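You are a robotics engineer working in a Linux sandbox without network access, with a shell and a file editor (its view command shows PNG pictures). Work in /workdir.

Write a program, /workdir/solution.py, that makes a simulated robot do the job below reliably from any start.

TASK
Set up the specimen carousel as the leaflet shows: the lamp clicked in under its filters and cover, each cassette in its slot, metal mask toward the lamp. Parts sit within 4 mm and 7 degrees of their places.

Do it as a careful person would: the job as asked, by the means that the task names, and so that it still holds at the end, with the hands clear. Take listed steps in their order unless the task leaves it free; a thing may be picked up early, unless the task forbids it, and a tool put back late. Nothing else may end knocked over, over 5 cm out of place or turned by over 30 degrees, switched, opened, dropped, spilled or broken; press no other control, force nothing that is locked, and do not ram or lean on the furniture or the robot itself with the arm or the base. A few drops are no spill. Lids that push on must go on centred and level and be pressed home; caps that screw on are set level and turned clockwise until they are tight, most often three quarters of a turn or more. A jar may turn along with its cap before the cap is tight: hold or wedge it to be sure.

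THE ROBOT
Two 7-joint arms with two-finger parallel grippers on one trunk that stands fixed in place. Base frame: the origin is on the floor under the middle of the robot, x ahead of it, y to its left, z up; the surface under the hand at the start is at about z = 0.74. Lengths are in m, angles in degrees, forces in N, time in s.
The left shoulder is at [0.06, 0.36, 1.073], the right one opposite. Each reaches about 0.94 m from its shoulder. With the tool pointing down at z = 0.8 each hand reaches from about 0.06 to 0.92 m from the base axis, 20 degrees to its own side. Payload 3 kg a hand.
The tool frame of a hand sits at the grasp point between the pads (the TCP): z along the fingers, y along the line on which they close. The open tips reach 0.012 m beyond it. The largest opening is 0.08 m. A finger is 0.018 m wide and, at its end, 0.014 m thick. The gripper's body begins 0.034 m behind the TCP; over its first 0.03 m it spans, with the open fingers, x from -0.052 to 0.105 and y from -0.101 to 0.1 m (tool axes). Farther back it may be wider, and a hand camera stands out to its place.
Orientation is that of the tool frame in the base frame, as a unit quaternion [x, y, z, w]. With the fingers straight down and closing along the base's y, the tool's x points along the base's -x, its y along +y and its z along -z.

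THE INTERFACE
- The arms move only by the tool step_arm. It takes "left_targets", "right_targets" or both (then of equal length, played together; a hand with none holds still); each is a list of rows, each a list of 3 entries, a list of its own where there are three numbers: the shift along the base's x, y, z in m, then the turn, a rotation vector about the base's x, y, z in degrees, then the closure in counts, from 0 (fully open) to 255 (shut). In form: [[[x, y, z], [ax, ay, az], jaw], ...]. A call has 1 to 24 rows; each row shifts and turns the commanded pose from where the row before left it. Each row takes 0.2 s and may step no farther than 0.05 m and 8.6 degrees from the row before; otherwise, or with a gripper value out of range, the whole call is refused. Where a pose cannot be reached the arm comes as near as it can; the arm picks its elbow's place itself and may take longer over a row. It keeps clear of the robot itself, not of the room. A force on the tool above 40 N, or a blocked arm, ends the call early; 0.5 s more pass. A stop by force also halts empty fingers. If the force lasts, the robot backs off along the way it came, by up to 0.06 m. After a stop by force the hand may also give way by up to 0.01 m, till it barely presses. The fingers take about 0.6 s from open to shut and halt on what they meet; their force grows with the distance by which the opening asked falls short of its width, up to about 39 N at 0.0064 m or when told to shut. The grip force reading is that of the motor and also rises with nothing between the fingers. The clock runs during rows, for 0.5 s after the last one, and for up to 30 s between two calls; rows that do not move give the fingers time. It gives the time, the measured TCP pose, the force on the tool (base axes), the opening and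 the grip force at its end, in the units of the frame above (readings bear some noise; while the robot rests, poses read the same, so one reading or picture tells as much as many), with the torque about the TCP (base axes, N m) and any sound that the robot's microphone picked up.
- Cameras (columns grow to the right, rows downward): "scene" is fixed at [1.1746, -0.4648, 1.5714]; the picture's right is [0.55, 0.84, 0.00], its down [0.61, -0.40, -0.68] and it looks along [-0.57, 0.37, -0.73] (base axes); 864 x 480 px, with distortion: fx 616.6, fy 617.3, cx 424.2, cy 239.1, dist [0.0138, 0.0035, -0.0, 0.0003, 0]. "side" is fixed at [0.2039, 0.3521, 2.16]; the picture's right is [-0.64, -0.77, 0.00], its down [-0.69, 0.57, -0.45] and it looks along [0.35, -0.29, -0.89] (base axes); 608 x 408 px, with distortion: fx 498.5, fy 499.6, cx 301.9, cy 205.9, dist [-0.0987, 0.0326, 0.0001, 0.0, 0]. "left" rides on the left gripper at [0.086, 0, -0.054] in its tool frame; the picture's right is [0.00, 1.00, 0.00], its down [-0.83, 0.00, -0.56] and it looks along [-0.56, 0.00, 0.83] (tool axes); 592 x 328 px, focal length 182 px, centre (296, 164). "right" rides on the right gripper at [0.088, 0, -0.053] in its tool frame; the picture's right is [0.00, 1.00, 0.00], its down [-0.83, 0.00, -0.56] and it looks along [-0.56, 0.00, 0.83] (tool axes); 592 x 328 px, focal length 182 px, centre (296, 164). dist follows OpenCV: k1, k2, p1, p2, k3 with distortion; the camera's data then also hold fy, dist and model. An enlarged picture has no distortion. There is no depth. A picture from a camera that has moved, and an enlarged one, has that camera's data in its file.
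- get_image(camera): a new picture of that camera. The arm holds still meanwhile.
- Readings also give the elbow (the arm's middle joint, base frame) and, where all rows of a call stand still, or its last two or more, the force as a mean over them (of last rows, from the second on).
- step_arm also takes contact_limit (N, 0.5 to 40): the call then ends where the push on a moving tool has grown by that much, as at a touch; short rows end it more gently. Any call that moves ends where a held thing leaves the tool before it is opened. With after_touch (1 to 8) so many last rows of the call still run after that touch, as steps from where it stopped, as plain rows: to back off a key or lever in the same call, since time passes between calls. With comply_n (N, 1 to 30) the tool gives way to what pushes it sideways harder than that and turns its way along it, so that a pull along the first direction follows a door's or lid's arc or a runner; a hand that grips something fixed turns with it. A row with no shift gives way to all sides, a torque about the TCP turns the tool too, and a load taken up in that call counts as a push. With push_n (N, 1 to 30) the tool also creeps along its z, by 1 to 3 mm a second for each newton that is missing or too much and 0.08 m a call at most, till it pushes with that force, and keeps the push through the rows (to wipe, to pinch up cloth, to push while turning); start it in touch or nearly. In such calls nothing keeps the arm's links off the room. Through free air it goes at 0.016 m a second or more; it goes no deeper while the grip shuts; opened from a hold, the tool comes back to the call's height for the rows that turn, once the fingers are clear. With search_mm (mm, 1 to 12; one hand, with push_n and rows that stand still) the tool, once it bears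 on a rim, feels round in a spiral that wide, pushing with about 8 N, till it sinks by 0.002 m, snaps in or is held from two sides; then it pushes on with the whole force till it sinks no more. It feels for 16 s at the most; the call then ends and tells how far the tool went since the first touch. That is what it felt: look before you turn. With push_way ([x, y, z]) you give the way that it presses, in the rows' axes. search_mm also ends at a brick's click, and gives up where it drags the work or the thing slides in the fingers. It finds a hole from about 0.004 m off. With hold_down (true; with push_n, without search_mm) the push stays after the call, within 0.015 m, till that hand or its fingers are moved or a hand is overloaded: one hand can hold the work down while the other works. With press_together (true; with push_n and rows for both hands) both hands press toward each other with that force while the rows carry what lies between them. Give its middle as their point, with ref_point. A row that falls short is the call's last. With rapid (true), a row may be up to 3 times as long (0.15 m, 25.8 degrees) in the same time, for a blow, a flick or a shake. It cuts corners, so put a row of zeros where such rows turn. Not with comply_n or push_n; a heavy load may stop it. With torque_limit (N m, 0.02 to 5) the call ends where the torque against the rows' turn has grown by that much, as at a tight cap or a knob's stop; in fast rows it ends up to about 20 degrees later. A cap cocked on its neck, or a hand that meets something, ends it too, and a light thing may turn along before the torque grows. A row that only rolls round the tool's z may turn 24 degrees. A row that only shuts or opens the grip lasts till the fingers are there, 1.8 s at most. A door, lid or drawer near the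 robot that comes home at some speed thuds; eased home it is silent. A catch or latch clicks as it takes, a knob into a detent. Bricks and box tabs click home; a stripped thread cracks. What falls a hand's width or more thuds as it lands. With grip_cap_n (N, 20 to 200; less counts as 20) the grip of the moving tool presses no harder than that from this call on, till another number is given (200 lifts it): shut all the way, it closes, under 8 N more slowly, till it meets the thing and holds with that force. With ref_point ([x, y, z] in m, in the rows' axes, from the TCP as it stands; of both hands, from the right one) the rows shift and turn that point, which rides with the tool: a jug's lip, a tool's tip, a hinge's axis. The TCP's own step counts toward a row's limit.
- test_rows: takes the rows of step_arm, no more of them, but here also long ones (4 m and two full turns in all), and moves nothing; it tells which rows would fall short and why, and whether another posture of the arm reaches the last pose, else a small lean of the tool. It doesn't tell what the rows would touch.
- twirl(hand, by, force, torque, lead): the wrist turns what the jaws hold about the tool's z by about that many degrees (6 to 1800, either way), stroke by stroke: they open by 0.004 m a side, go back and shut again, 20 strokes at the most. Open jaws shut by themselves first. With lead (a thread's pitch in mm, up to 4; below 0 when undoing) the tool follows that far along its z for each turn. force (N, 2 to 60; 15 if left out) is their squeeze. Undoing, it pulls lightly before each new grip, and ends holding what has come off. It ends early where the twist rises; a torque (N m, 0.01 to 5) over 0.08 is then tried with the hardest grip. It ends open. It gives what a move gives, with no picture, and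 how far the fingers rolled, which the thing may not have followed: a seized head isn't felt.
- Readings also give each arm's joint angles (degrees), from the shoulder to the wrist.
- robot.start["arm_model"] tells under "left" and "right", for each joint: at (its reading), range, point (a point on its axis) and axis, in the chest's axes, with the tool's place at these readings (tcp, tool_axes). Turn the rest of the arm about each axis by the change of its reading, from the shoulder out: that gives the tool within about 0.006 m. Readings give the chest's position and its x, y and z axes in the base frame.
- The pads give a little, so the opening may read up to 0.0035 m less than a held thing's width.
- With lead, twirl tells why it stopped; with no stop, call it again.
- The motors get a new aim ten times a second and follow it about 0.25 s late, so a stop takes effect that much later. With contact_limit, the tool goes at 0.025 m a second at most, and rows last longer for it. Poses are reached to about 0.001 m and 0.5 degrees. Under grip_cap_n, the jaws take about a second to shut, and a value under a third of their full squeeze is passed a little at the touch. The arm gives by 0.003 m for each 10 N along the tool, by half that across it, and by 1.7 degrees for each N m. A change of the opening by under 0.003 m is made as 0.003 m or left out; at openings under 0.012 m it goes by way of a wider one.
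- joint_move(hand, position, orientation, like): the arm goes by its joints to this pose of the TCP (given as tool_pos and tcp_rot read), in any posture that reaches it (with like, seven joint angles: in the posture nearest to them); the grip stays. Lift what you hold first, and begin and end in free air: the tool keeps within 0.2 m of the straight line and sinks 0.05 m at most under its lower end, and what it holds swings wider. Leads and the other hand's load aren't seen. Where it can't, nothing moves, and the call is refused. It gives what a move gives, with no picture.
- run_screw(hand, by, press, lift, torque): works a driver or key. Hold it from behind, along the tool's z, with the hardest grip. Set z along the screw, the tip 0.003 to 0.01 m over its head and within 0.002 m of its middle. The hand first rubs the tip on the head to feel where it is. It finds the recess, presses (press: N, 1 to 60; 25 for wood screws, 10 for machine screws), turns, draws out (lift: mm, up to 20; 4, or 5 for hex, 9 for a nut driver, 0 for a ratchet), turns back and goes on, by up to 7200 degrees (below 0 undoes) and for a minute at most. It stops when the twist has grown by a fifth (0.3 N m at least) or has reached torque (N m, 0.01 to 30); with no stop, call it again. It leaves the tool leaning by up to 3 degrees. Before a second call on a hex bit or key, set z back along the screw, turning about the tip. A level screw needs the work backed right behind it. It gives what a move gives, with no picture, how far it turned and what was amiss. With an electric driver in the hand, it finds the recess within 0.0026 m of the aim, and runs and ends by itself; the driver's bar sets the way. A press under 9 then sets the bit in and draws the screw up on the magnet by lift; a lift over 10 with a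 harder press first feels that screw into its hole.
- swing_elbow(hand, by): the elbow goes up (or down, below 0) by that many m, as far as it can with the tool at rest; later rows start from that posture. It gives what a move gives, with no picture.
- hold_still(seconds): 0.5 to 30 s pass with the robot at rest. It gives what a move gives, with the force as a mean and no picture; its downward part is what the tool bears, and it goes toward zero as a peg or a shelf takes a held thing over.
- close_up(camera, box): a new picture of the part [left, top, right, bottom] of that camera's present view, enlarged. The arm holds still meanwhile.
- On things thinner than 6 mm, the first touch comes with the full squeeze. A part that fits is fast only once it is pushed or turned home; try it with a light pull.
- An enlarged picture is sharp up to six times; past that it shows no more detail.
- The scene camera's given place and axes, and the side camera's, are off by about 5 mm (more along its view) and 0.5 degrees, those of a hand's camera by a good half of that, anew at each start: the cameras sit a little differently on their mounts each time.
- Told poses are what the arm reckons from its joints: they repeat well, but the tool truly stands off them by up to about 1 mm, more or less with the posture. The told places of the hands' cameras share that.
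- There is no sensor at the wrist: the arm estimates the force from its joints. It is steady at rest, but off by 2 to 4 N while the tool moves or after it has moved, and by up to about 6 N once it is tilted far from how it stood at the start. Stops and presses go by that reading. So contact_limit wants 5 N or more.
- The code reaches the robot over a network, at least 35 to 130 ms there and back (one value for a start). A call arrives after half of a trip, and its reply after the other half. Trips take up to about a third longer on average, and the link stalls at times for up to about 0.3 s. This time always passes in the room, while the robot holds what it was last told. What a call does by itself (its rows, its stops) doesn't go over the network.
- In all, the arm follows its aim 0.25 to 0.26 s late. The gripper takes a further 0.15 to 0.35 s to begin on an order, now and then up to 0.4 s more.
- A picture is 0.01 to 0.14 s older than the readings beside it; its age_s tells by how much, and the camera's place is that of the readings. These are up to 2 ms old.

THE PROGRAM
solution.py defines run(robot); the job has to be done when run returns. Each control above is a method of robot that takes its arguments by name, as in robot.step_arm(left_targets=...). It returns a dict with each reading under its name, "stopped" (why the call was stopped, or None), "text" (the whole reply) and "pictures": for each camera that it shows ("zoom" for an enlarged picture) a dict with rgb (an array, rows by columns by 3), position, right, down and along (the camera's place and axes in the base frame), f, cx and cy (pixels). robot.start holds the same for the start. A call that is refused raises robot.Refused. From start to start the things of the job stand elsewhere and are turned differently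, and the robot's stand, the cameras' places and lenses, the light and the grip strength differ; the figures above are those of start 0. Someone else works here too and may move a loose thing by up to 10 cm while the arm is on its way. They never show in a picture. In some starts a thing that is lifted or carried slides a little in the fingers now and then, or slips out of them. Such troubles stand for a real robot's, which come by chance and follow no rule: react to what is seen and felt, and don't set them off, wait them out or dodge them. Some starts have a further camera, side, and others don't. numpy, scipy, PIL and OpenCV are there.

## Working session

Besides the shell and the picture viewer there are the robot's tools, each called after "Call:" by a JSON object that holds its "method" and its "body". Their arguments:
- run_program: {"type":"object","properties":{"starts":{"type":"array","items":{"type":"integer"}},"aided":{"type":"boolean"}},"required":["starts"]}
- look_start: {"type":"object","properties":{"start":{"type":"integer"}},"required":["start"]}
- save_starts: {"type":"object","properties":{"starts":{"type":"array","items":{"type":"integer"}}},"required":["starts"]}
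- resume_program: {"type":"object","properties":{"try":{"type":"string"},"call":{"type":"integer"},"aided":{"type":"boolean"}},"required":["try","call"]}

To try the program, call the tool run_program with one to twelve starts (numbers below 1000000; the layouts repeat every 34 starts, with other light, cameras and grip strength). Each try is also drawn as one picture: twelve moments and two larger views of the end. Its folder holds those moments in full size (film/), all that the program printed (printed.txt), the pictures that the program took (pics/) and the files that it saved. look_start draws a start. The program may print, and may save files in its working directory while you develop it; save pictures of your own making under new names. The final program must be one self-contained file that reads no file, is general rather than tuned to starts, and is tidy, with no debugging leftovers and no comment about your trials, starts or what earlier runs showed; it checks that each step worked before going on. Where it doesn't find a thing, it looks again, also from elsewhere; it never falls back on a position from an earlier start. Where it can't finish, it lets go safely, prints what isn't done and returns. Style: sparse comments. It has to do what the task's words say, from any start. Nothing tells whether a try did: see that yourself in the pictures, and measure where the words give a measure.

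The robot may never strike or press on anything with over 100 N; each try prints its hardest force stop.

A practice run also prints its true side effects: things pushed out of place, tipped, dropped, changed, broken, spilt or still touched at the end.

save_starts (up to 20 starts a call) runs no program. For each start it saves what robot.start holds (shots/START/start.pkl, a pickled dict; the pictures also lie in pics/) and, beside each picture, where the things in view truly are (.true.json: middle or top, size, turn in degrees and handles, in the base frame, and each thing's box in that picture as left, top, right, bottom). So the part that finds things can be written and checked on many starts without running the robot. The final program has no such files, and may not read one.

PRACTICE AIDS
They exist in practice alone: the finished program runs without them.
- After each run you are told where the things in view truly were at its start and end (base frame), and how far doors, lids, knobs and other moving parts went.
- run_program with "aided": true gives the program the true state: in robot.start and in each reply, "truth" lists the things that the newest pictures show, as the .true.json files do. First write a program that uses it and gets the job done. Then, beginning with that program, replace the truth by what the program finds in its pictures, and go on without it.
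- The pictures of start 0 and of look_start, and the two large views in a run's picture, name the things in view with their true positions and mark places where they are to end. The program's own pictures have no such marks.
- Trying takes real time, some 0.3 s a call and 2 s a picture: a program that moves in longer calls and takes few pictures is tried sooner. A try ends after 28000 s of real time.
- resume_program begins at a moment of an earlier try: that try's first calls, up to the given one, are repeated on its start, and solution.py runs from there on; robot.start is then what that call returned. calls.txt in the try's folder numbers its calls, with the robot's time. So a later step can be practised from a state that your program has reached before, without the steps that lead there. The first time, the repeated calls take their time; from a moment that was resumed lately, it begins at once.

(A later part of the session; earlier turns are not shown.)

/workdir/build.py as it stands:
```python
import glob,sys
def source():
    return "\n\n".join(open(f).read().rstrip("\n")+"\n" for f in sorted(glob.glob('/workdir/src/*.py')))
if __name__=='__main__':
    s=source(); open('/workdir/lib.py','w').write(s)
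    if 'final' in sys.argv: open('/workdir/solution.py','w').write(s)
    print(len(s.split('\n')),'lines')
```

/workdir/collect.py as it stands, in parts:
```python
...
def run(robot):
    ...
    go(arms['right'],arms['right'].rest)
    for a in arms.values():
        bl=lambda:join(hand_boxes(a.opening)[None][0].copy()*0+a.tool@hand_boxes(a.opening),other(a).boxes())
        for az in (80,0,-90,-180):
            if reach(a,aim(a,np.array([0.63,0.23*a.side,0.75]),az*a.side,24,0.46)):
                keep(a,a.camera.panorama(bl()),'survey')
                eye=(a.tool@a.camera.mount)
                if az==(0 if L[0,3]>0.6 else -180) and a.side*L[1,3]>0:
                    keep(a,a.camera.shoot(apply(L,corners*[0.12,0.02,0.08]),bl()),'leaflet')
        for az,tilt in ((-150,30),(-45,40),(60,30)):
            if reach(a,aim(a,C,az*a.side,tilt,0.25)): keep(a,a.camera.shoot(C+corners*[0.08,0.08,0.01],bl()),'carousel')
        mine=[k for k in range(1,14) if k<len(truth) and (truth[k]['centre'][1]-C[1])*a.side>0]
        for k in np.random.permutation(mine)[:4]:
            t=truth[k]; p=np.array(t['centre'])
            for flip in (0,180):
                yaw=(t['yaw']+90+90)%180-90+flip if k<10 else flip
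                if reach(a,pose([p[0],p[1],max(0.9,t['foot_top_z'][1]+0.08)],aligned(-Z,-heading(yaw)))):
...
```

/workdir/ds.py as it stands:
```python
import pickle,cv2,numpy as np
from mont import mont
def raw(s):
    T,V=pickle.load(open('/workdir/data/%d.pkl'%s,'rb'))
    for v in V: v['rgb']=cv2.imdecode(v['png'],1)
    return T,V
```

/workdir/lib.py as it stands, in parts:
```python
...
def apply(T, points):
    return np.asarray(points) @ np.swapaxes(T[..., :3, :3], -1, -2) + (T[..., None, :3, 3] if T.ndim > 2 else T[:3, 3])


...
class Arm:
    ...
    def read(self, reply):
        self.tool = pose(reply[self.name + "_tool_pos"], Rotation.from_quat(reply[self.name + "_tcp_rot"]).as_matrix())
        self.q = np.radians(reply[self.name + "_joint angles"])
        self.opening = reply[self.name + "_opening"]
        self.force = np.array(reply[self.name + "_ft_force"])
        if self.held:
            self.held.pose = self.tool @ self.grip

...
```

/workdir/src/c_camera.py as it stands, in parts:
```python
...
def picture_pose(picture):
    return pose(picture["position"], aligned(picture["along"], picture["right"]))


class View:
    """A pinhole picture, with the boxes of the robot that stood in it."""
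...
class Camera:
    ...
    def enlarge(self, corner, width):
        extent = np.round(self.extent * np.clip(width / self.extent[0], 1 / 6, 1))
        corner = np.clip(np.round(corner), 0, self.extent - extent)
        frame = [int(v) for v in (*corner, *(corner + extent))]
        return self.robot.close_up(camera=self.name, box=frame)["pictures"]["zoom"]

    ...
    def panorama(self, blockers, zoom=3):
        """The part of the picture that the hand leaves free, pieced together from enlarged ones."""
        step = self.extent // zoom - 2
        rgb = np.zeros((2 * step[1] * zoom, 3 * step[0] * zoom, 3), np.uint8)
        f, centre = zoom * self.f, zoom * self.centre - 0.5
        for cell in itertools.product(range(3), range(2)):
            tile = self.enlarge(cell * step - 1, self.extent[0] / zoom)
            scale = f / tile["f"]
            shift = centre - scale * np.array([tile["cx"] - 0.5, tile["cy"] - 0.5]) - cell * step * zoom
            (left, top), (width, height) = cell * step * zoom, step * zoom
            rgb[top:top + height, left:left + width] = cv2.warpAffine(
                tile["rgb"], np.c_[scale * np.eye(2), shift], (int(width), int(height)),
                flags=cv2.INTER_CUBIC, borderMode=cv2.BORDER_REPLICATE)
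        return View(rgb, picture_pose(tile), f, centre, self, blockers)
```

View /workdir/v/a.png

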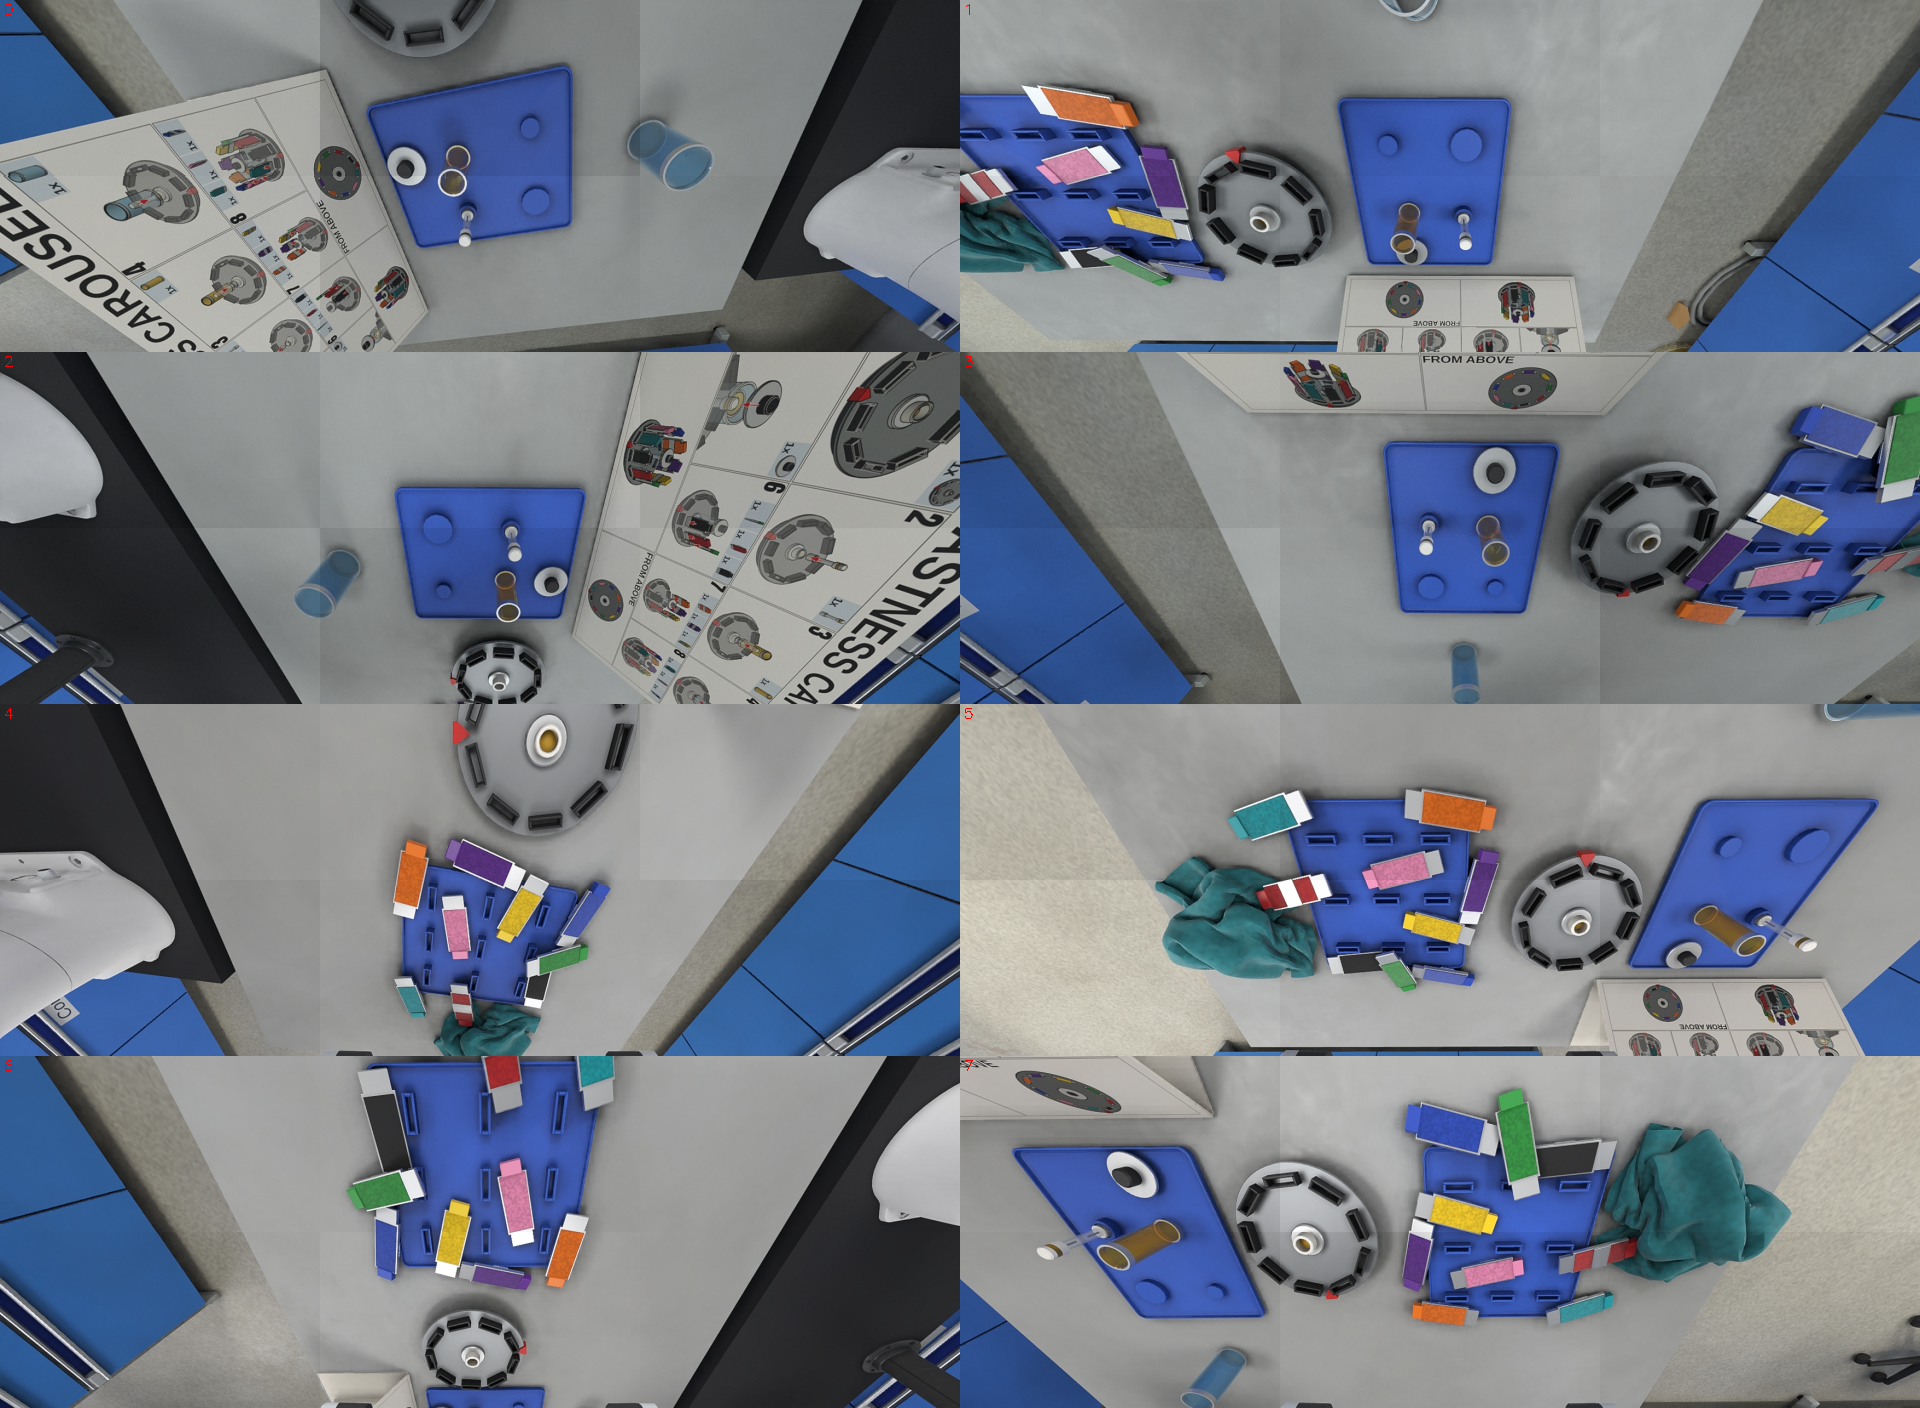

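View /workdir/v/b.png

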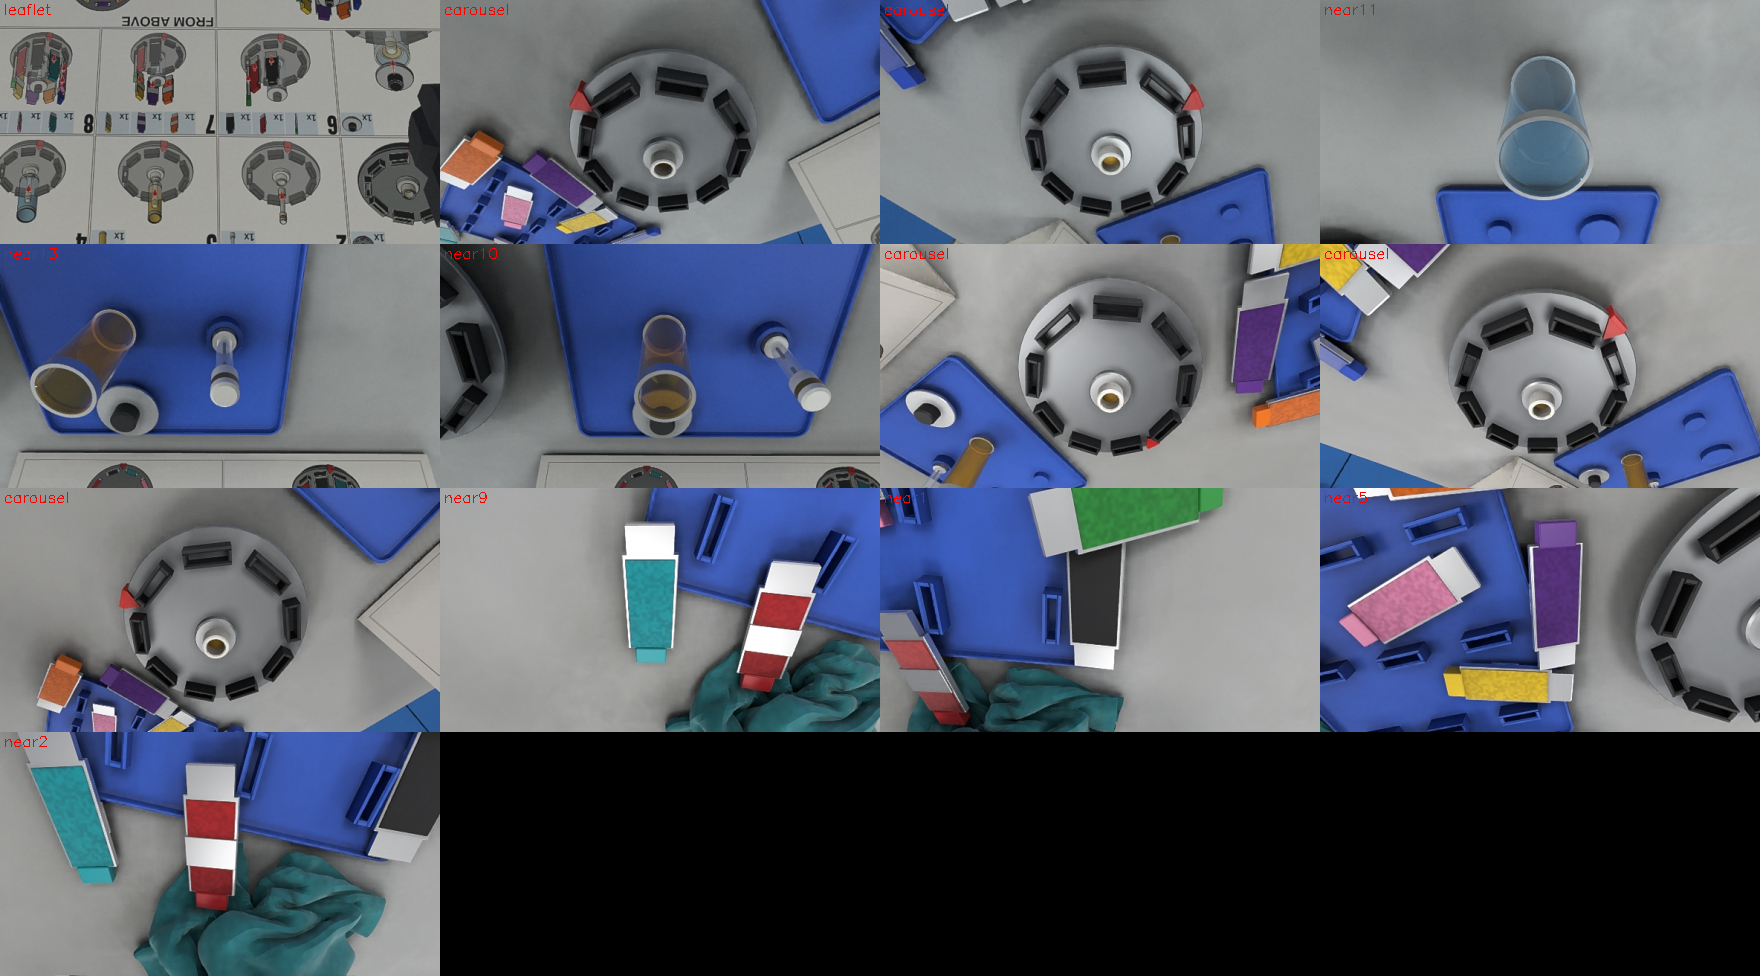

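```bash
cd /workdir; python3 - <<'EOF'
p='src/c_camera.py'
s=open(p).read()
a=s.index("        step = self.extent // zoom - 2")
s=s[:a]+'''        step = self.extent // zoom - 2
        whole = self.robot.get_image(camera=self.name)["pictures"][self.name]["rgb"]
        f, centre = zoom * self.f, zoom * self.centre - 0.5
        tiles = []
        for row, column in itertools.product(range(2), range(3)):
            left, top = corner = step * (column, row)
            tile = self.enlarge(corner - 1, self.extent[0] / zoom)
            scale = f / tile["f"]
            shift = centre - scale * np.array([tile["cx"] - 0.5, tile["cy"] - 0.5]) - corner * zoom
            piece = cv2.warpAffine(tile["rgb"], np.c_[scale * np.eye(2), shift], (step * zoom).tolist(),
                                   flags=cv2.INTER_CUBIC, borderMode=cv2.BORDER_REPLICATE)
            exposure = whole[top:top + step[1], left:left + step[0]].mean((0, 1)) / piece.mean((0, 1))
            tiles.append(np.clip(piece * exposure, 0, 255).astype(np.uint8))
        rgb = np.vstack([np.hstack(tiles[:3]), np.hstack(tiles[3:])])
        return View(rgb, picture_pose(tile), f, centre, self, blockers)
'''
open(p,'w').write(s)
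s=open('collect.py').read()
s=s.replace("apply(L,corners*[0.12,0.02,0.08])","apply(L,corners*[0.12,0.02,0.06]-[0,0.02,0.04])")
open('collect.py','w').write(s)
EOF
python3 build.py; cp collect.py solution.py
```

```text
434 lines
```

Call:
{"method": "run_program", "body": {"starts": [2,3,5,7,9,15,18,21,25,30], "aided": true}}

```text
start 2: the program ran to its end; ended at 84 s after 92 calls; force stops 0; side effects: none; picture: runs/009_start2/film.png
truly, at the start (base frame, m): specimen carousel middle [0.68, -0.092, 0.769], turned -167.0 degrees; panel cassette middle [0.494, 0.223, 0.76], turned 94.0 degrees; swatch cassette middle [0.657, 0.164, 0.756], turned 144.0 degrees; swatch cassette middle [0.756, 0.139, 0.754], turned -131.0 degrees; swatch cassette middle [0.526, 0.276, 0.756], turned 159.0 degrees; swatch cassette middle [0.484, 0.031, 0.746], turned -101.0 degrees; swatch cassette middle [0.55, 0.092, 0.753], turned 156.0 degrees; swatch cassette middle [0.628, 0.214, 0.765], turned 34.0 degrees; swatch cassette middle [0.645, 0.047, 0.758], turned 16.0 degrees; swatch cassette middle [0.791, 0.251, 0.75], turned 55.0 degrees; narrow filter middle [0.66, -0.315, 0.792], turned 52.0 degrees; wide filter middle [0.693, -0.407, 0.801], turned 88.0 degrees; lamp cover middle [0.547, -0.307, 0.759], turned 78.0 degrees; xenon lamp middle [0.588, -0.403, 0.791], turned 88.0 degrees; parts tray middle [0.615, 0.16, 0.75], turned 78.0 degrees; leaflet middle [0.364, -0.427, 0.873], turned 89.0 degrees
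truly, at the end (base frame, m): specimen carousel middle [0.68, -0.092, 0.769], turned -167.0 degrees; panel cassette middle [0.494, 0.223, 0.76], turned 94.0 degrees; swatch cassette middle [0.657, 0.164, 0.756], turned 144.0 degrees; swatch cassette middle [0.756, 0.139, 0.754], turned -131.0 degrees; swatch cassette middle [0.526, 0.276, 0.756], turned 159.0 degrees; swatch cassette middle [0.484, 0.031, 0.746], turned -101.0 degrees; swatch cassette middle [0.55, 0.092, 0.753], turned 156.0 degrees; swatch cassette middle [0.628, 0.214, 0.765], turned 34.0 degrees; swatch cassette middle [0.645, 0.047, 0.758], turned 16.0 degrees; swatch cassette middle [0.791, 0.251, 0.75], turned 55.0 degrees; narrow filter middle [0.66, -0.315, 0.792], turned 52.0 degrees; wide filter middle [0.693, -0.407, 0.801], turned 88.0 degrees; lamp cover middle [0.547, -0.307, 0.759], turned 78.0 degrees; xenon lamp middle [0.588, -0.403, 0.791], turned 88.0 degrees; leaflet middle [0.364, -0.427, 0.873], turned 89.0 degrees
21 views 53 s

start 3: the program crashed; ended at 0 s after 0 calls; force stops 0; side effects: none; picture: runs/009_start3/film.png
truly, at the start (base frame, m): specimen carousel middle [0.725, -0.055, 0.769], turned -90.0 degrees; panel cassette middle [0.763, -0.264, 0.761], turned 67.0 degrees; swatch cassette middle [0.781, -0.217, 0.753], turned -161.0 degrees; swatch cassette middle [0.65, -0.235, 0.801], turned -90.0 degrees; swatch cassette middle [0.727, -0.391, 0.765], turned -159.0 degrees; swatch cassette middle [0.876, -0.211, 0.752], turned -175.0 degrees; swatch cassette middle [0.739, -0.442, 0.757], turned -130.0 degrees; swatch cassette middle [0.685, -0.351, 0.755], turned -14.0 degrees; swatch cassette middle [0.842, -0.326, 0.76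], turned 111.0 degrees; swatch cassette middle [0.589, -0.425, 0.752], turned 29.0 degrees; narrow filter middle [0.783, 0.078, 0.787], turned 13.0 degrees; wide filter middle [0.559, 0.226, 0.796], turned -100.0 degrees; lamp cover middle [0.776, 0.235, 0.759], turned -87.0 degrees; xenon lamp middle [0.742, 0.29, 0.791], turned -88.0 degrees; parts tray middle [0.714, 0.234, 0.749], turned -88.0 degrees; teal t-shirt middle [0.779, -0.547, 0.77], its own corners (two of the hem, then the upper outer ends) [[0.79, -0.578, 0.748], [0.797, -0.552, 0.741], [0.867, -0.488, 0.741], [0.679, -0.573, 0.742]], the middle of its top edge [0.762, -0.503, 0.742], 22% lying open
truly, at the end (base frame, m): specimen carousel middle [0.725, -0.055, 0.769], turned -90.0 degrees; panel cassette middle [0.763, -0.264, 0.761], turned 67.0 degrees; swatch cassette middle [0.781, -0.217, 0.753], turned -161.0 degrees; swatch cassette middle [0.65, -0.235, 0.801], turned -90.0 degrees; swatch cassette middle [0.727, -0.391, 0.765], turned -159.0 degrees; swatch cassette middle [0.876, -0.211, 0.752], turned -175.0 degrees; swatch cassette middle [0.739, -0.442, 0.757], turned -130.0 degrees; swatch cassette middle [0.685, -0.351, 0.755], turned -14.0 degrees; swatch cassette middle [0.842, -0.326, 0.76], turned 111.0 degrees; swatch cassette middle [0.589, -0.425, 0.752], turned 29.0 degrees; narrow filter middle [0.783, 0.078, 0.787], turned 13.0 degrees; wide filter middle [0.559, 0.226, 0.796], turned -100.0 degrees; lamp cover middle [0.776, 0.235, 0.759], turned -87.0 degrees; xenon lamp middle [0.742, 0.29, 0.791], turned -88.0 degrees; parts tray middle [0.714, 0.234, 0.749], turned -88.0 degrees; teal t-shirt middle [0.779, -0.547, 0.77], its own corners (two of the hem, then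 the upper outer ends) [[0.79, -0.578, 0.748], [0.797, -0.552, 0.741], [0.867, -0.488, 0.741], [0.679, -0.573, 0.742]], the middle of its top edge [0.762, -0.503, 0.742], 22% lying open
Traceback (most recent call last):
  File "solution.py", line 6, in run
    leaf=[t for t in truth if t['name']=='leaflet'][0]
         ~~~~~~~~~~~~~~~~~~~~~~~~~~~~~~~~~~~~~~~~~~^^^
IndexError: list index out of range

start 5: the program crashed; ended at 0 s after 0 calls; force stops 0; side effects: none; picture: runs/009_start5/film.png
truly, at the start (base frame, m): specimen carousel middle [0.701, 0.015, 0.769], turned -169.0 degrees; panel cassette middle [0.687, -0.336, 0.801], turned -90.0 degrees; swatch cassette middle [0.64, -0.172, 0.754], turned 11.0 degrees; swatch cassette middle [0.6, -0.185, 0.801], turned -90.0 degrees; swatch cassette middle [0.54, -0.293, 0.754], turned 63.0 degrees; swatch cassette middle [0.649, -0.291, 0.785], turned 51.0 degrees; swatch cassette middle [0.762, -0.218, 0.801], turned 126.0 degrees; swatch cassette middle [0.711, -0.297, 0.751], turned 179.0 degrees; swatch cassette middle [0.749, -0.266, 0.763], turned -137.0 degrees; swatch cassette middle [0.6, -0.335, 0.801], turned -90.0 degrees; narrow filter middle [0.668, 0.229, 0.792], turned 14.0 degrees; wide filter middle [0.61, 0.305, 0.801], turned -90.0 degrees; lamp cover middle [0.642, 0.383, 0.755], turned 62.0 degrees; xenon lamp middle [0.715, 0.305, 0.791], turned -90.0 degrees; parts tray middle [0.685, 0.25, 0.749], turned -90.0 degrees; parts tray middle [0.685, -0.26, 0.75], turned -90.0 degrees
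truly, at the end (base frame, m): specimen carousel middle [0.701, 0.015, 0.769], turned -169.0 degrees; panel cassette middle [0.687, -0.336, 0.801], turned -90.0 degrees; swatch cassette middle [0.64, -0.172, 0.754], turned 11.0 degrees; swatch cassette middle [0.6, -0.185, 0.801], turned -90.0 degrees; swatch cassette middle [0.54, -0.293, 0.754], turned 63.0 degrees; swatch cassette middle [0.649, -0.291, 0.785], turned 51.0 degrees; swatch cassette middle [0.762, -0.218, 0.801], turned 126.0 degrees; swatch cassette middle [0.711, -0.297, 0.751], turned 179.0 degrees; swatch cassette middle [0.749, -0.266, 0.763], turned -137.0 degrees; swatch cassette middle [0.6, -0.335, 0.801], turned -90.0 degrees; narrow filter middle [0.668, 0.229, 0.792], turned 14.0 degrees; wide filter middle [0.61, 0.305, 0.801], turned -90.0 degrees; lamp cover middle [0.642, 0.383, 0.755], turned 62.0 degrees; xenon lamp middle [0.715, 0.305, 0.791], turned -90.0 degrees; parts tray middle [0.685, 0.25, 0.749], turned -90.0 degrees; parts tray middle [0.685, -0.26, 0.75], turned -90.0 degrees
Traceback (most recent call last):
  File "solution.py", line 6, in run
    leaf=[t for t in truth if t['name']=='leaflet'][0]
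         ~~~~~~~~~~~~~~~~~~~~~~~~~~~~~~~~~~~~~~~~~~^^^
IndexError: list index out of range

start 7: the program crashed; ended at 0 s after 0 calls; force stops 0; side effects: none; picture: runs/009_start7/film.png
truly, at the start (base frame, m): specimen carousel middle [0.638, 0.089, 0.769], turned 12.0 degrees; panel cassette middle [0.772, -0.121, 0.759], turned 71.0 degrees; swatch cassette middle [0.776, -0.187, 0.754], turned 32.0 degrees; swatch cassette middle [0.562, -0.103, 0.764], turned -173.0 degrees; swatch cassette middle [0.662, -0.278, 0.757], turned 1.0 degrees; swatch cassette middle [0.59, -0.206, 0.751], turned -160.0 degrees; swatch cassette middle [0.483, -0.137, 0.752], turned 119.0 degrees; swatch cassette middle [0.669, -0.241, 0.76], turned -9.0 degrees; swatch cassette middle [0.643, -0.124, 0.757], turned -84.0 degrees; swatch cassette middle [0.538, -0.294, 0.754], turned -46.0 degrees; narrow filter middle [0.669, 0.345, 0.792], turned -111.0 degrees; wide filter middle [0.535, 0.386, 0.801], turned -87.0 degrees; lamp cover middle [0.716, 0.265, 0.759], turned 38.0 degrees; xenon lamp middle [0.639, 0.392, 0.791], turned -87.0 degrees; teal t-shirt middle [0.679, -0.396, 0.771], its own corners (two of the hem, then the upper outer ends) [[0.69, -0.428, 0.749], [0.697, -0.402, 0.741], [0.764, -0.337, 0.741], [0.579, -0.423, 0.742]], the middle of its top edge [0.661, -0.352, 0.742], 22% lying open; parts tray middle [0.635, -0.16, 0.75], turned -90.0 degrees
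truly, at the end (base frame, m): specimen carousel middle [0.638, 0.089, 0.769], turned 12.0 degrees; panel cassette middle [0.772, -0.121, 0.759], turned 71.0 degrees; swatch cassette middle [0.776, -0.187, 0.754], turned 32.0 degrees; swatch cassette middle [0.562, -0.103, 0.764], turned -173.0 degrees; swatch cassette middle [0.662, -0.278, 0.757], turned 1.0 degrees; swatch cassette middle [0.59, -0.206, 0.751], turned -160.0 degrees; swatch cassette middle [0.483, -0.137, 0.752], turned 119.0 degrees; swatch cassette middle [0.669, -0.241, 0.76], turned -9.0 degrees; swatch cassette middle [0.643, -0.124, 0.757], turned -84.0 degrees; swatch cassette middle [0.538, -0.294, 0.754], turned -46.0 degrees; narrow filter middle [0.669, 0.345, 0.792], turned -111.0 degrees; wide filter middle [0.535, 0.386, 0.801], turned -87.0 degrees; lamp cover middle [0.716, 0.265, 0.759], turned 38.0 degrees; xenon lamp middle [0.639, 0.392, 0.791], turned -87.0 degrees; teal t-shirt middle [0.679, -0.396, 0.771], its own corners (two of the hem, then the upper outer ends) [[0.69, -0.428, 0.749], [0.697, -0.402, 0.741], [0.764, -0.337, 0.741], [0.579, -0.423, 0.742]], the middle of its top edge [0.661, -0.352, 0.742], 22% lying open; parts tray middle [0.635, -0.16, 0.75], turned -90.0 degrees
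Traceback (most recent call last):
  File "solution.py", line 6, in run
    leaf=[t for t in truth if t['name']=='leaflet'][0]
         ~~~~~~~~~~~~~~~~~~~~~~~~~~~~~~~~~~~~~~~~~~^^^
IndexError: list index out of range

start 9: the program ran to its end; ended at 70 s after 90 calls; force stops 0; side effects: none; picture: runs/009_start9/film.png
truly, at the start (base frame, m): specimen carousel middle [0.673, -0.034, 0.769], turned -94.0 degrees; panel cassette middle [0.605, -0.176, 0.752], turned -106.0 degrees; swatch cassette middle [0.688, -0.207, 0.755], turned 146.0 degrees; swatch cassette middle [0.657, -0.237, 0.763], turned 84.0 degrees; swatch cassette middle [0.49, -0.343, 0.753], turned -104.0 degrees; swatch cassette middle [0.742, -0.242, 0.801], turned 149.0 degrees; swatch cassette middle [0.672, -0.334, 0.751], turned -12.0 degrees; swatch cassette middle [0.675, -0.453, 0.759], turned 34.0 degrees; swatch cassette middle [0.778, -0.411, 0.753], turned 27.0 degrees; swatch cassette middle [0.388, -0.393, 0.746], turned 4.0 degrees; narrow filter middle [0.727, 0.229, 0.792], turned 90.0 degrees; wide filter middle [0.566, 0.192, 0.801], turned -112.0 degrees; lamp cover middle [0.731, 0.124, 0.759], turned 51.0 degrees; xenon lamp middle [0.665, 0.256, 0.791], turned -93.0 degrees; parts tray middle [0.633, 0.202, 0.749], turned -93.0 degrees; leaflet middle [0.89, 0.255, 0.873], turned -90.0 degrees
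truly, at the end (base frame, m): specimen carousel middle [0.673, -0.034, 0.769], turned -94.0 degrees; panel cassette middle [0.605, -0.176, 0.752], turned -106.0 degrees; swatch cassette middle [0.688, -0.207, 0.755], turned 146.0 degrees; swatch cassette middle [0.657, -0.237, 0.763], turned 84.0 degrees; swatch cassette middle [0.49, -0.343, 0.753], turned -104.0 degrees; swatch cassette middle [0.742, -0.242, 0.801], turned 149.0 degrees; swatch cassette middle [0.672, -0.334, 0.751], turned -12.0 degrees; swatch cassette middle [0.675, -0.453, 0.759], turned 34.0 degrees; swatch cassette middle [0.778, -0.411, 0.753], turned 27.0 degrees; swatch cassette middle [0.388, -0.393, 0.746], turned 4.0 degrees; narrow filter middle [0.727, 0.229, 0.792], turned 90.0 degrees; wide filter middle [0.566, 0.192, 0.801], turned -112.0 degrees; lamp cover middle [0.731, 0.124, 0.759], turned 51.0 degrees; xenon lamp middle [0.665, 0.256, 0.791], turned -93.0 degrees
19 views 60 s

start 15: the program crashed; ended at 0 s after 0 calls; force stops 0; side effects: none; picture: runs/009_start15/film.png
truly, at the start (base frame, m): specimen carousel middle [0.628, 0.001, 0.769], turned -106.0 degrees; panel cassette middle [0.621, -0.4, 0.754], turned 40.0 degrees; swatch cassette middle [0.577, -0.205, 0.763], turned -104.0 degrees; swatch cassette middle [0.693, -0.37, 0.76], turned -4.0 degrees; swatch cassette middle [0.646, -0.398, 0.762], turned -40.0 degrees; swatch cassette middle [0.528, -0.245, 0.8], turned -80.0 degrees; swatch cassette middle [0.552, -0.26, 0.801], turned -90.0 degrees; swatch cassette middle [0.579, -0.254, 0.751], turned 173.0 degrees; swatch cassette middle [0.658, -0.179, 0.765], turned -92.0 degrees; swatch cassette middle [0.438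, -0.366, 0.746], turned 179.0 degrees; narrow filter middle [0.711, 0.206, 0.792], turned -84.0 degrees; wide filter middle [0.465, 0.272, 0.796], turned 86.0 degrees; lamp cover middle [0.637, 0.21, 0.759], turned -37.0 degrees; xenon lamp middle [0.665, 0.305, 0.791], turned -90.0 degrees; parts tray middle [0.635, 0.25, 0.749], turned -90.0 degrees; teal t-shirt middle [0.678, -0.497, 0.77], its own corners (two of the hem, then the upper outer ends) [[0.69, -0.528, 0.748], [0.697, -0.502, 0.741], [0.764, -0.437, 0.741], [0.579, -0.523, 0.741]], the middle of its top edge [0.663, -0.453, 0.741], 21% lying open
truly, at the end (base frame, m): specimen carousel middle [0.628, 0.001, 0.769], turned -106.0 degrees; panel cassette middle [0.621, -0.4, 0.754], turned 40.0 degrees; swatch cassette middle [0.577, -0.205, 0.763], turned -104.0 degrees; swatch cassette middle [0.693, -0.37, 0.76], turned -4.0 degrees; swatch cassette middle [0.646, -0.398, 0.762], turned -40.0 degrees; swatch cassette middle [0.528, -0.245, 0.8], turned -80.0 degrees; swatch cassette middle [0.552, -0.26, 0.801], turned -90.0 degrees; swatch cassette middle [0.579, -0.254, 0.751], turned 173.0 degrees; swatch cassette middle [0.658, -0.179, 0.765], turned -92.0 degrees; swatch cassette middle [0.438, -0.366, 0.746], turned 179.0 degrees; narrow filter middle [0.711, 0.206, 0.792], turned -84.0 degrees; wide filter middle [0.465, 0.272, 0.796], turned 86.0 degrees; lamp cover middle [0.637, 0.21, 0.759], turned -37.0 degrees; xenon lamp middle [0.665, 0.305, 0.791], turned -90.0 degrees; parts tray middle [0.635, 0.25, 0.749], turned -90.0 degrees; teal t-shirt middle [0.678, -0.497, 0.77], its own corners (two of the hem, then the upper outer ends) [[0.69, -0.528, 0.748], [0.697, -0.502, 0.741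], [0.764, -0.437, 0.741], [0.579, -0.523, 0.741]], the middle of its top edge [0.663, -0.453, 0.741], 21% lying open
Traceback (most recent call last):
  File "solution.py", line 6, in run
    leaf=[t for t in truth if t['name']=='leaflet'][0]
         ~~~~~~~~~~~~~~~~~~~~~~~~~~~~~~~~~~~~~~~~~~^^^
IndexError: list index out of range

start 18: the program crashed; ended at 0 s after 0 calls; force stops 0; side effects: none; picture: runs/009_start18/film.png
truly, at the start (base frame, m): specimen carousel middle [0.663, 0.158, 0.769], turned -97.0 degrees; panel cassette middle [0.58, -0.015, 0.754], turned 30.0 degrees; swatch cassette middle [0.655, -0.106, 0.763], turned -140.0 degrees; swatch cassette middle [0.681, -0.032, 0.753], turned -14.0 degrees; swatch cassette middle [0.674, -0.145, 0.751], turned -1.0 degrees; swatch cassette middle [0.669, -0.248, 0.755], turned 139.0 degrees; swatch cassette middle [0.781, -0.113, 0.753], turned -48.0 degrees; swatch cassette middle [0.78, 0.013, 0.751], turned 59.0 degrees; swatch cassette middle [0.59, -0.118, 0.751], turned 16.0 degrees; swatch cassette middle [0.434, -0.201, 0.746], turned 32.0 degrees; narrow filter middle [0.714, 0.451, 0.792], turned 33.0 degrees; wide filter middle [0.463, 0.39, 0.796], turned -134.0 degrees; lamp cover middle [0.656, 0.38, 0.759], turned -68.0 degrees; xenon lamp middle [0.657, 0.452, 0.791], turned -95.0 degrees; parts tray middle [0.623, 0.4, 0.749], turned -95.0 degrees; parts tray middle [0.635, -0.11, 0.75], turned -90.0 degrees
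truly, at the end (base frame, m): specimen carousel middle [0.663, 0.158, 0.769], turned -97.0 degrees; panel cassette middle [0.58, -0.015, 0.754], turned 30.0 degrees; swatch cassette middle [0.655, -0.106, 0.763], turned -140.0 degrees; swatch cassette middle [0.681, -0.032, 0.753], turned -14.0 degrees; swatch cassette middle [0.674, -0.145, 0.751], turned -1.0 degrees; swatch cassette middle [0.669, -0.248, 0.755], turned 139.0 degrees; swatch cassette middle [0.781, -0.113, 0.753], turned -48.0 degrees; swatch cassette middle [0.78, 0.013, 0.751], turned 59.0 degrees; swatch cassette middle [0.59, -0.118, 0.751], turned 16.0 degrees; swatch cassette middle [0.434, -0.201, 0.746], turned 32.0 degrees; narrow filter middle [0.714, 0.451, 0.792], turned 33.0 degrees; wide filter middle [0.463, 0.39, 0.796], turned -134.0 degrees; lamp cover middle [0.656, 0.38, 0.759], turned -68.0 degrees; xenon lamp middle [0.657, 0.452, 0.791], turned -95.0 degrees; parts tray middle [0.623, 0.4, 0.749], turned -95.0 degrees; parts tray middle [0.635, -0.11, 0.75], turned -90.0 degrees
Traceback (most recent call last):
  File "solution.py", line 6, in run
    leaf=[t for t in truth if t['name']=='leaflet'][0]
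         ~~~~~~~~~~~~~~~~~~~~~~~~~~~~~~~~~~~~~~~~~~^^^
IndexError: list index out of range

start 21: the program crashed; ended at 0 s after 0 calls; force stops 0; side effects: none; picture: runs/009_start21/film.png
truly, at the start (base frame, m): specimen carousel middle [0.669, 0.013, 0.769], turned 2.0 degrees; panel cassette middle [0.608, -0.272, 0.761], turned 54.0 degrees; swatch cassette middle [0.59, -0.34, 0.753], turned -167.0 degrees; swatch cassette middle [0.667, -0.314, 0.751], turned 3.0 degrees; swatch cassette middle [0.8, -0.373, 0.746], turned -31.0 degrees; swatch cassette middle [0.494, -0.226, 0.753], turned -166.0 degrees; swatch cassette middle [0.68, -0.178, 0.753], turned 23.0 degrees; swatch cassette middle [0.788, -0.131, 0.751], turned -54.0 degrees; swatch cassette middle [0.557, -0.239, 0.764], turned 158.0 degrees; swatch cassette middle [0.487, -0.304, 0.753], turned -85.0 degrees; narrow filter middle [0.596, 0.19, 0.792], turned 159.0 degrees; wide filter middle [0.592, 0.279, 0.801], turned 17.0 degrees; lamp cover middle [0.733, 0.329, 0.759], turned -65.0 degrees; xenon lamp middle [0.657, 0.307, 0.791], turned -96.0 degrees; parts tray middle [0.635, -0.26, 0.75], turned -90.0 degrees; parts tray middle [0.621, 0.256, 0.749], turned -96.0 degrees
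truly, at the end (base frame, m): specimen carousel middle [0.669, 0.013, 0.769], turned 2.0 degrees; panel cassette middle [0.608, -0.272, 0.761], turned 54.0 degrees; swatch cassette middle [0.59, -0.34, 0.753], turned -167.0 degrees; swatch cassette middle [0.667, -0.314, 0.751], turned 3.0 degrees; swatch cassette middle [0.8, -0.373, 0.746], turned -31.0 degrees; swatch cassette middle [0.494, -0.226, 0.753], turned -166.0 degrees; swatch cassette middle [0.68, -0.178, 0.753], turned 23.0 degrees; swatch cassette middle [0.788, -0.131, 0.751], turned -54.0 degrees; swatch cassette middle [0.557, -0.239, 0.764], turned 158.0 degrees; swatch cassette middle [0.487, -0.304, 0.753], turned -85.0 degrees; narrow filter middle [0.596, 0.19, 0.792], turned 159.0 degrees; wide filter middle [0.592, 0.279, 0.801], turned 17.0 degrees; lamp cover middle [0.733, 0.329, 0.759], turned -65.0 degrees; xenon lamp middle [0.657, 0.307, 0.791], turned -96.0 degrees; parts tray middle [0.635, -0.26, 0.75], turned -90.0 degrees; parts tray middle [0.621, 0.256, 0.749], turned -96.0 degrees
Traceback (most recent call last):
  File "solution.py", line 6, in run
    leaf=[t for t in truth if t['name']=='leaflet'][0]
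         ~~~~~~~~~~~~~~~~~~~~~~~~~~~~~~~~~~~~~~~~~~^^^
IndexError: list index out of range

start 25: the program crashed; ended at 0 s after 0 calls; force stops 0; side effects: none; picture: runs/009_start25/film.png
truly, at the start (base frame, m): specimen carousel middle [0.609, 0.12, 0.769], turned -85.0 degrees; panel cassette middle [0.647, -0.148, 0.766], turned -54.0 degrees; swatch cassette middle [0.612, -0.124, 0.758], turned -70.0 degrees; swatch cassette middle [0.719, -0.124, 0.759], turned 96.0 degrees; swatch cassette middle [0.805, -0.092, 0.751], turned 77.0 degrees; swatch cassette middle [0.578, -0.218, 0.751], turned 178.0 degrees; swatch cassette middle [0.78, -0.034, 0.752], turned 90.0 degrees; swatch cassette middle [0.499, -0.149, 0.755], turned 132.0 degrees; swatch cassette middle [0.674, -0.201, 0.801], turned -34.0 degrees; swatch cassette middle [0.486, -0.248, 0.753], turned -98.0 degrees; narrow filter middle [0.752, 0.277, 0.792], turned -86.0 degrees; wide filter middle [0.578, 0.351, 0.801], turned -58.0 degrees; lamp cover middle [0.731, 0.37, 0.759], turned -113.0 degrees; xenon lamp middle [0.673, 0.407, 0.791], turned -90.0 degrees; parts tray middle [0.642, 0.352, 0.749], turned -90.0 degrees; parts tray middle [0.635, -0.16, 0.75], turned -90.0 degrees
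truly, at the end (base frame, m): specimen carousel middle [0.609, 0.12, 0.769], turned -85.0 degrees; panel cassette middle [0.647, -0.148, 0.766], turned -54.0 degrees; swatch cassette middle [0.612, -0.124, 0.758], turned -70.0 degrees; swatch cassette middle [0.719, -0.124, 0.759], turned 96.0 degrees; swatch cassette middle [0.805, -0.092, 0.751], turned 77.0 degrees; swatch cassette middle [0.578, -0.218, 0.751], turned 178.0 degrees; swatch cassette middle [0.78, -0.034, 0.752], turned 90.0 degrees; swatch cassette middle [0.499, -0.149, 0.755], turned 132.0 degrees; swatch cassette middle [0.674, -0.201, 0.801], turned -34.0 degrees; swatch cassette middle [0.486, -0.248, 0.753], turned -98.0 degrees; narrow filter middle [0.752, 0.277, 0.792], turned -86.0 degrees; wide filter middle [0.578, 0.351, 0.801], turned -58.0 degrees; lamp cover middle [0.731, 0.37, 0.759], turned -113.0 degrees; xenon lamp middle [0.673, 0.407, 0.791], turned -90.0 degrees; parts tray middle [0.642, 0.352, 0.749], turned -90.0 degrees; parts tray middle [0.635, -0.16, 0.75], turned -90.0 degrees
Traceback (most recent call last):
  File "solution.py", line 6, in run
    leaf=[t for t in truth if t['name']=='leaflet'][0]
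         ~~~~~~~~~~~~~~~~~~~~~~~~~~~~~~~~~~~~~~~~~~^^^
IndexError: list index out of range

start 30: the program crashed; ended at 0 s after 0 calls; force stops 0; side effects: none; picture: runs/009_start30/film.png
truly, at the start (base frame, m): specimen carousel middle [0.718, -0.094, 0.769], turned 101.0 degrees; panel cassette middle [0.474, 0.113, 0.754], turned -139.0 degrees; swatch cassette middle [0.463, 0.248, 0.75], turned -170.0 degrees; swatch cassette middle [0.707, 0.192, 0.759], turned 83.0 degrees; swatch cassette middle [0.513, 0.195, 0.761], turned -59.0 degrees; swatch cassette middle [0.445, 0.148, 0.763], turned -64.0 degrees; swatch cassette middle [0.569, 0.307, 0.763], turned 179.0 degrees; swatch cassette middle [0.571, 0.147, 0.751], turned 14.0 degrees; swatch cassette middle [0.436, 0.05, 0.75], turned -85.0 degrees; swatch cassette middle [0.829, 0.232, 0.746], turned -169.0 degrees; narrow filter middle [0.612, -0.315, 0.792], turned 141.0 degrees; wide filter middle [0.698, -0.408, 0.801], turned 95.0 degrees; lamp cover middle [0.508, -0.303, 0.759], turned 92.0 degrees; xenon lamp middle [0.593, -0.416, 0.791], turned 95.0 degrees; parts tray middle [0.618, -0.359, 0.749], turned 95.0 degrees; teal t-shirt middle [0.571, 0.399, 0.768], its own corners (two of the hem, then the upper outer ends) [[0.559, 0.432, 0.747], [0.553, 0.406, 0.741], [0.485, 0.337, 0.741], [0.672, 0.423, 0.741]], the middle of its top edge [0.588, 0.354, 0.741], 22% lying open
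truly, at the end (base frame, m): specimen carousel middle [0.718, -0.094, 0.769], turned 101.0 degrees; panel cassette middle [0.474, 0.113, 0.754], turned -139.0 degrees; swatch cassette middle [0.463, 0.248, 0.75], turned -170.0 degrees; swatch cassette middle [0.707, 0.192, 0.759], turned 83.0 degrees; swatch cassette middle [0.513, 0.195, 0.761], turned -59.0 degrees; swatch cassette middle [0.445, 0.148, 0.763], turned -64.0 degrees; swatch cassette middle [0.569, 0.307, 0.763], turned 179.0 degrees; swatch cassette middle [0.571, 0.147, 0.751], turned 14.0 degrees; swatch cassette middle [0.436, 0.05, 0.75], turned -85.0 degrees; swatch cassette middle [0.829, 0.232, 0.746], turned -169.0 degrees; narrow filter middle [0.612, -0.315, 0.792], turned 141.0 degrees; wide filter middle [0.698, -0.408, 0.801], turned 95.0 degrees; lamp cover middle [0.508, -0.303, 0.759], turned 92.0 degrees; xenon lamp middle [0.593, -0.416, 0.791], turned 95.0 degrees; parts tray middle [0.618, -0.359, 0.749], turned 95.0 degrees; teal t-shirt middle [0.571, 0.399, 0.768], its own corners (two of the hem, then the upper outer ends) [[0.559, 0.432, 0.747], [0.553, 0.406, 0.741], [0.485, 0.337, 0.741], [0.672, 0.423, 0.741]], the middle of its top edge [0.588, 0.354, 0.741], 22% lying open
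Traceback (most recent call last):
  File "solution.py", line 6, in run
    leaf=[t for t in truth if t['name']=='leaflet'][0]
         ~~~~~~~~~~~~~~~~~~~~~~~~~~~~~~~~~~~~~~~~~~^^^
IndexError: list index out of range
```

```bash
cd /workdir; ls -la --time-style=full-iso data | cut -c40-
```

```text
-12-27 17:09:27.218037447 +0000 .
-12-27 17:06:45.992791882 +0000 ..
-12-27 17:06:29.956768876 +0000 0.pkl
-12-27 17:06:31.756768795 +0000 1.pkl
-12-27 17:09:27.232760915 +0000 2.pkl
-12-27 17:08:31.220763430 +0000 9.pkl
```

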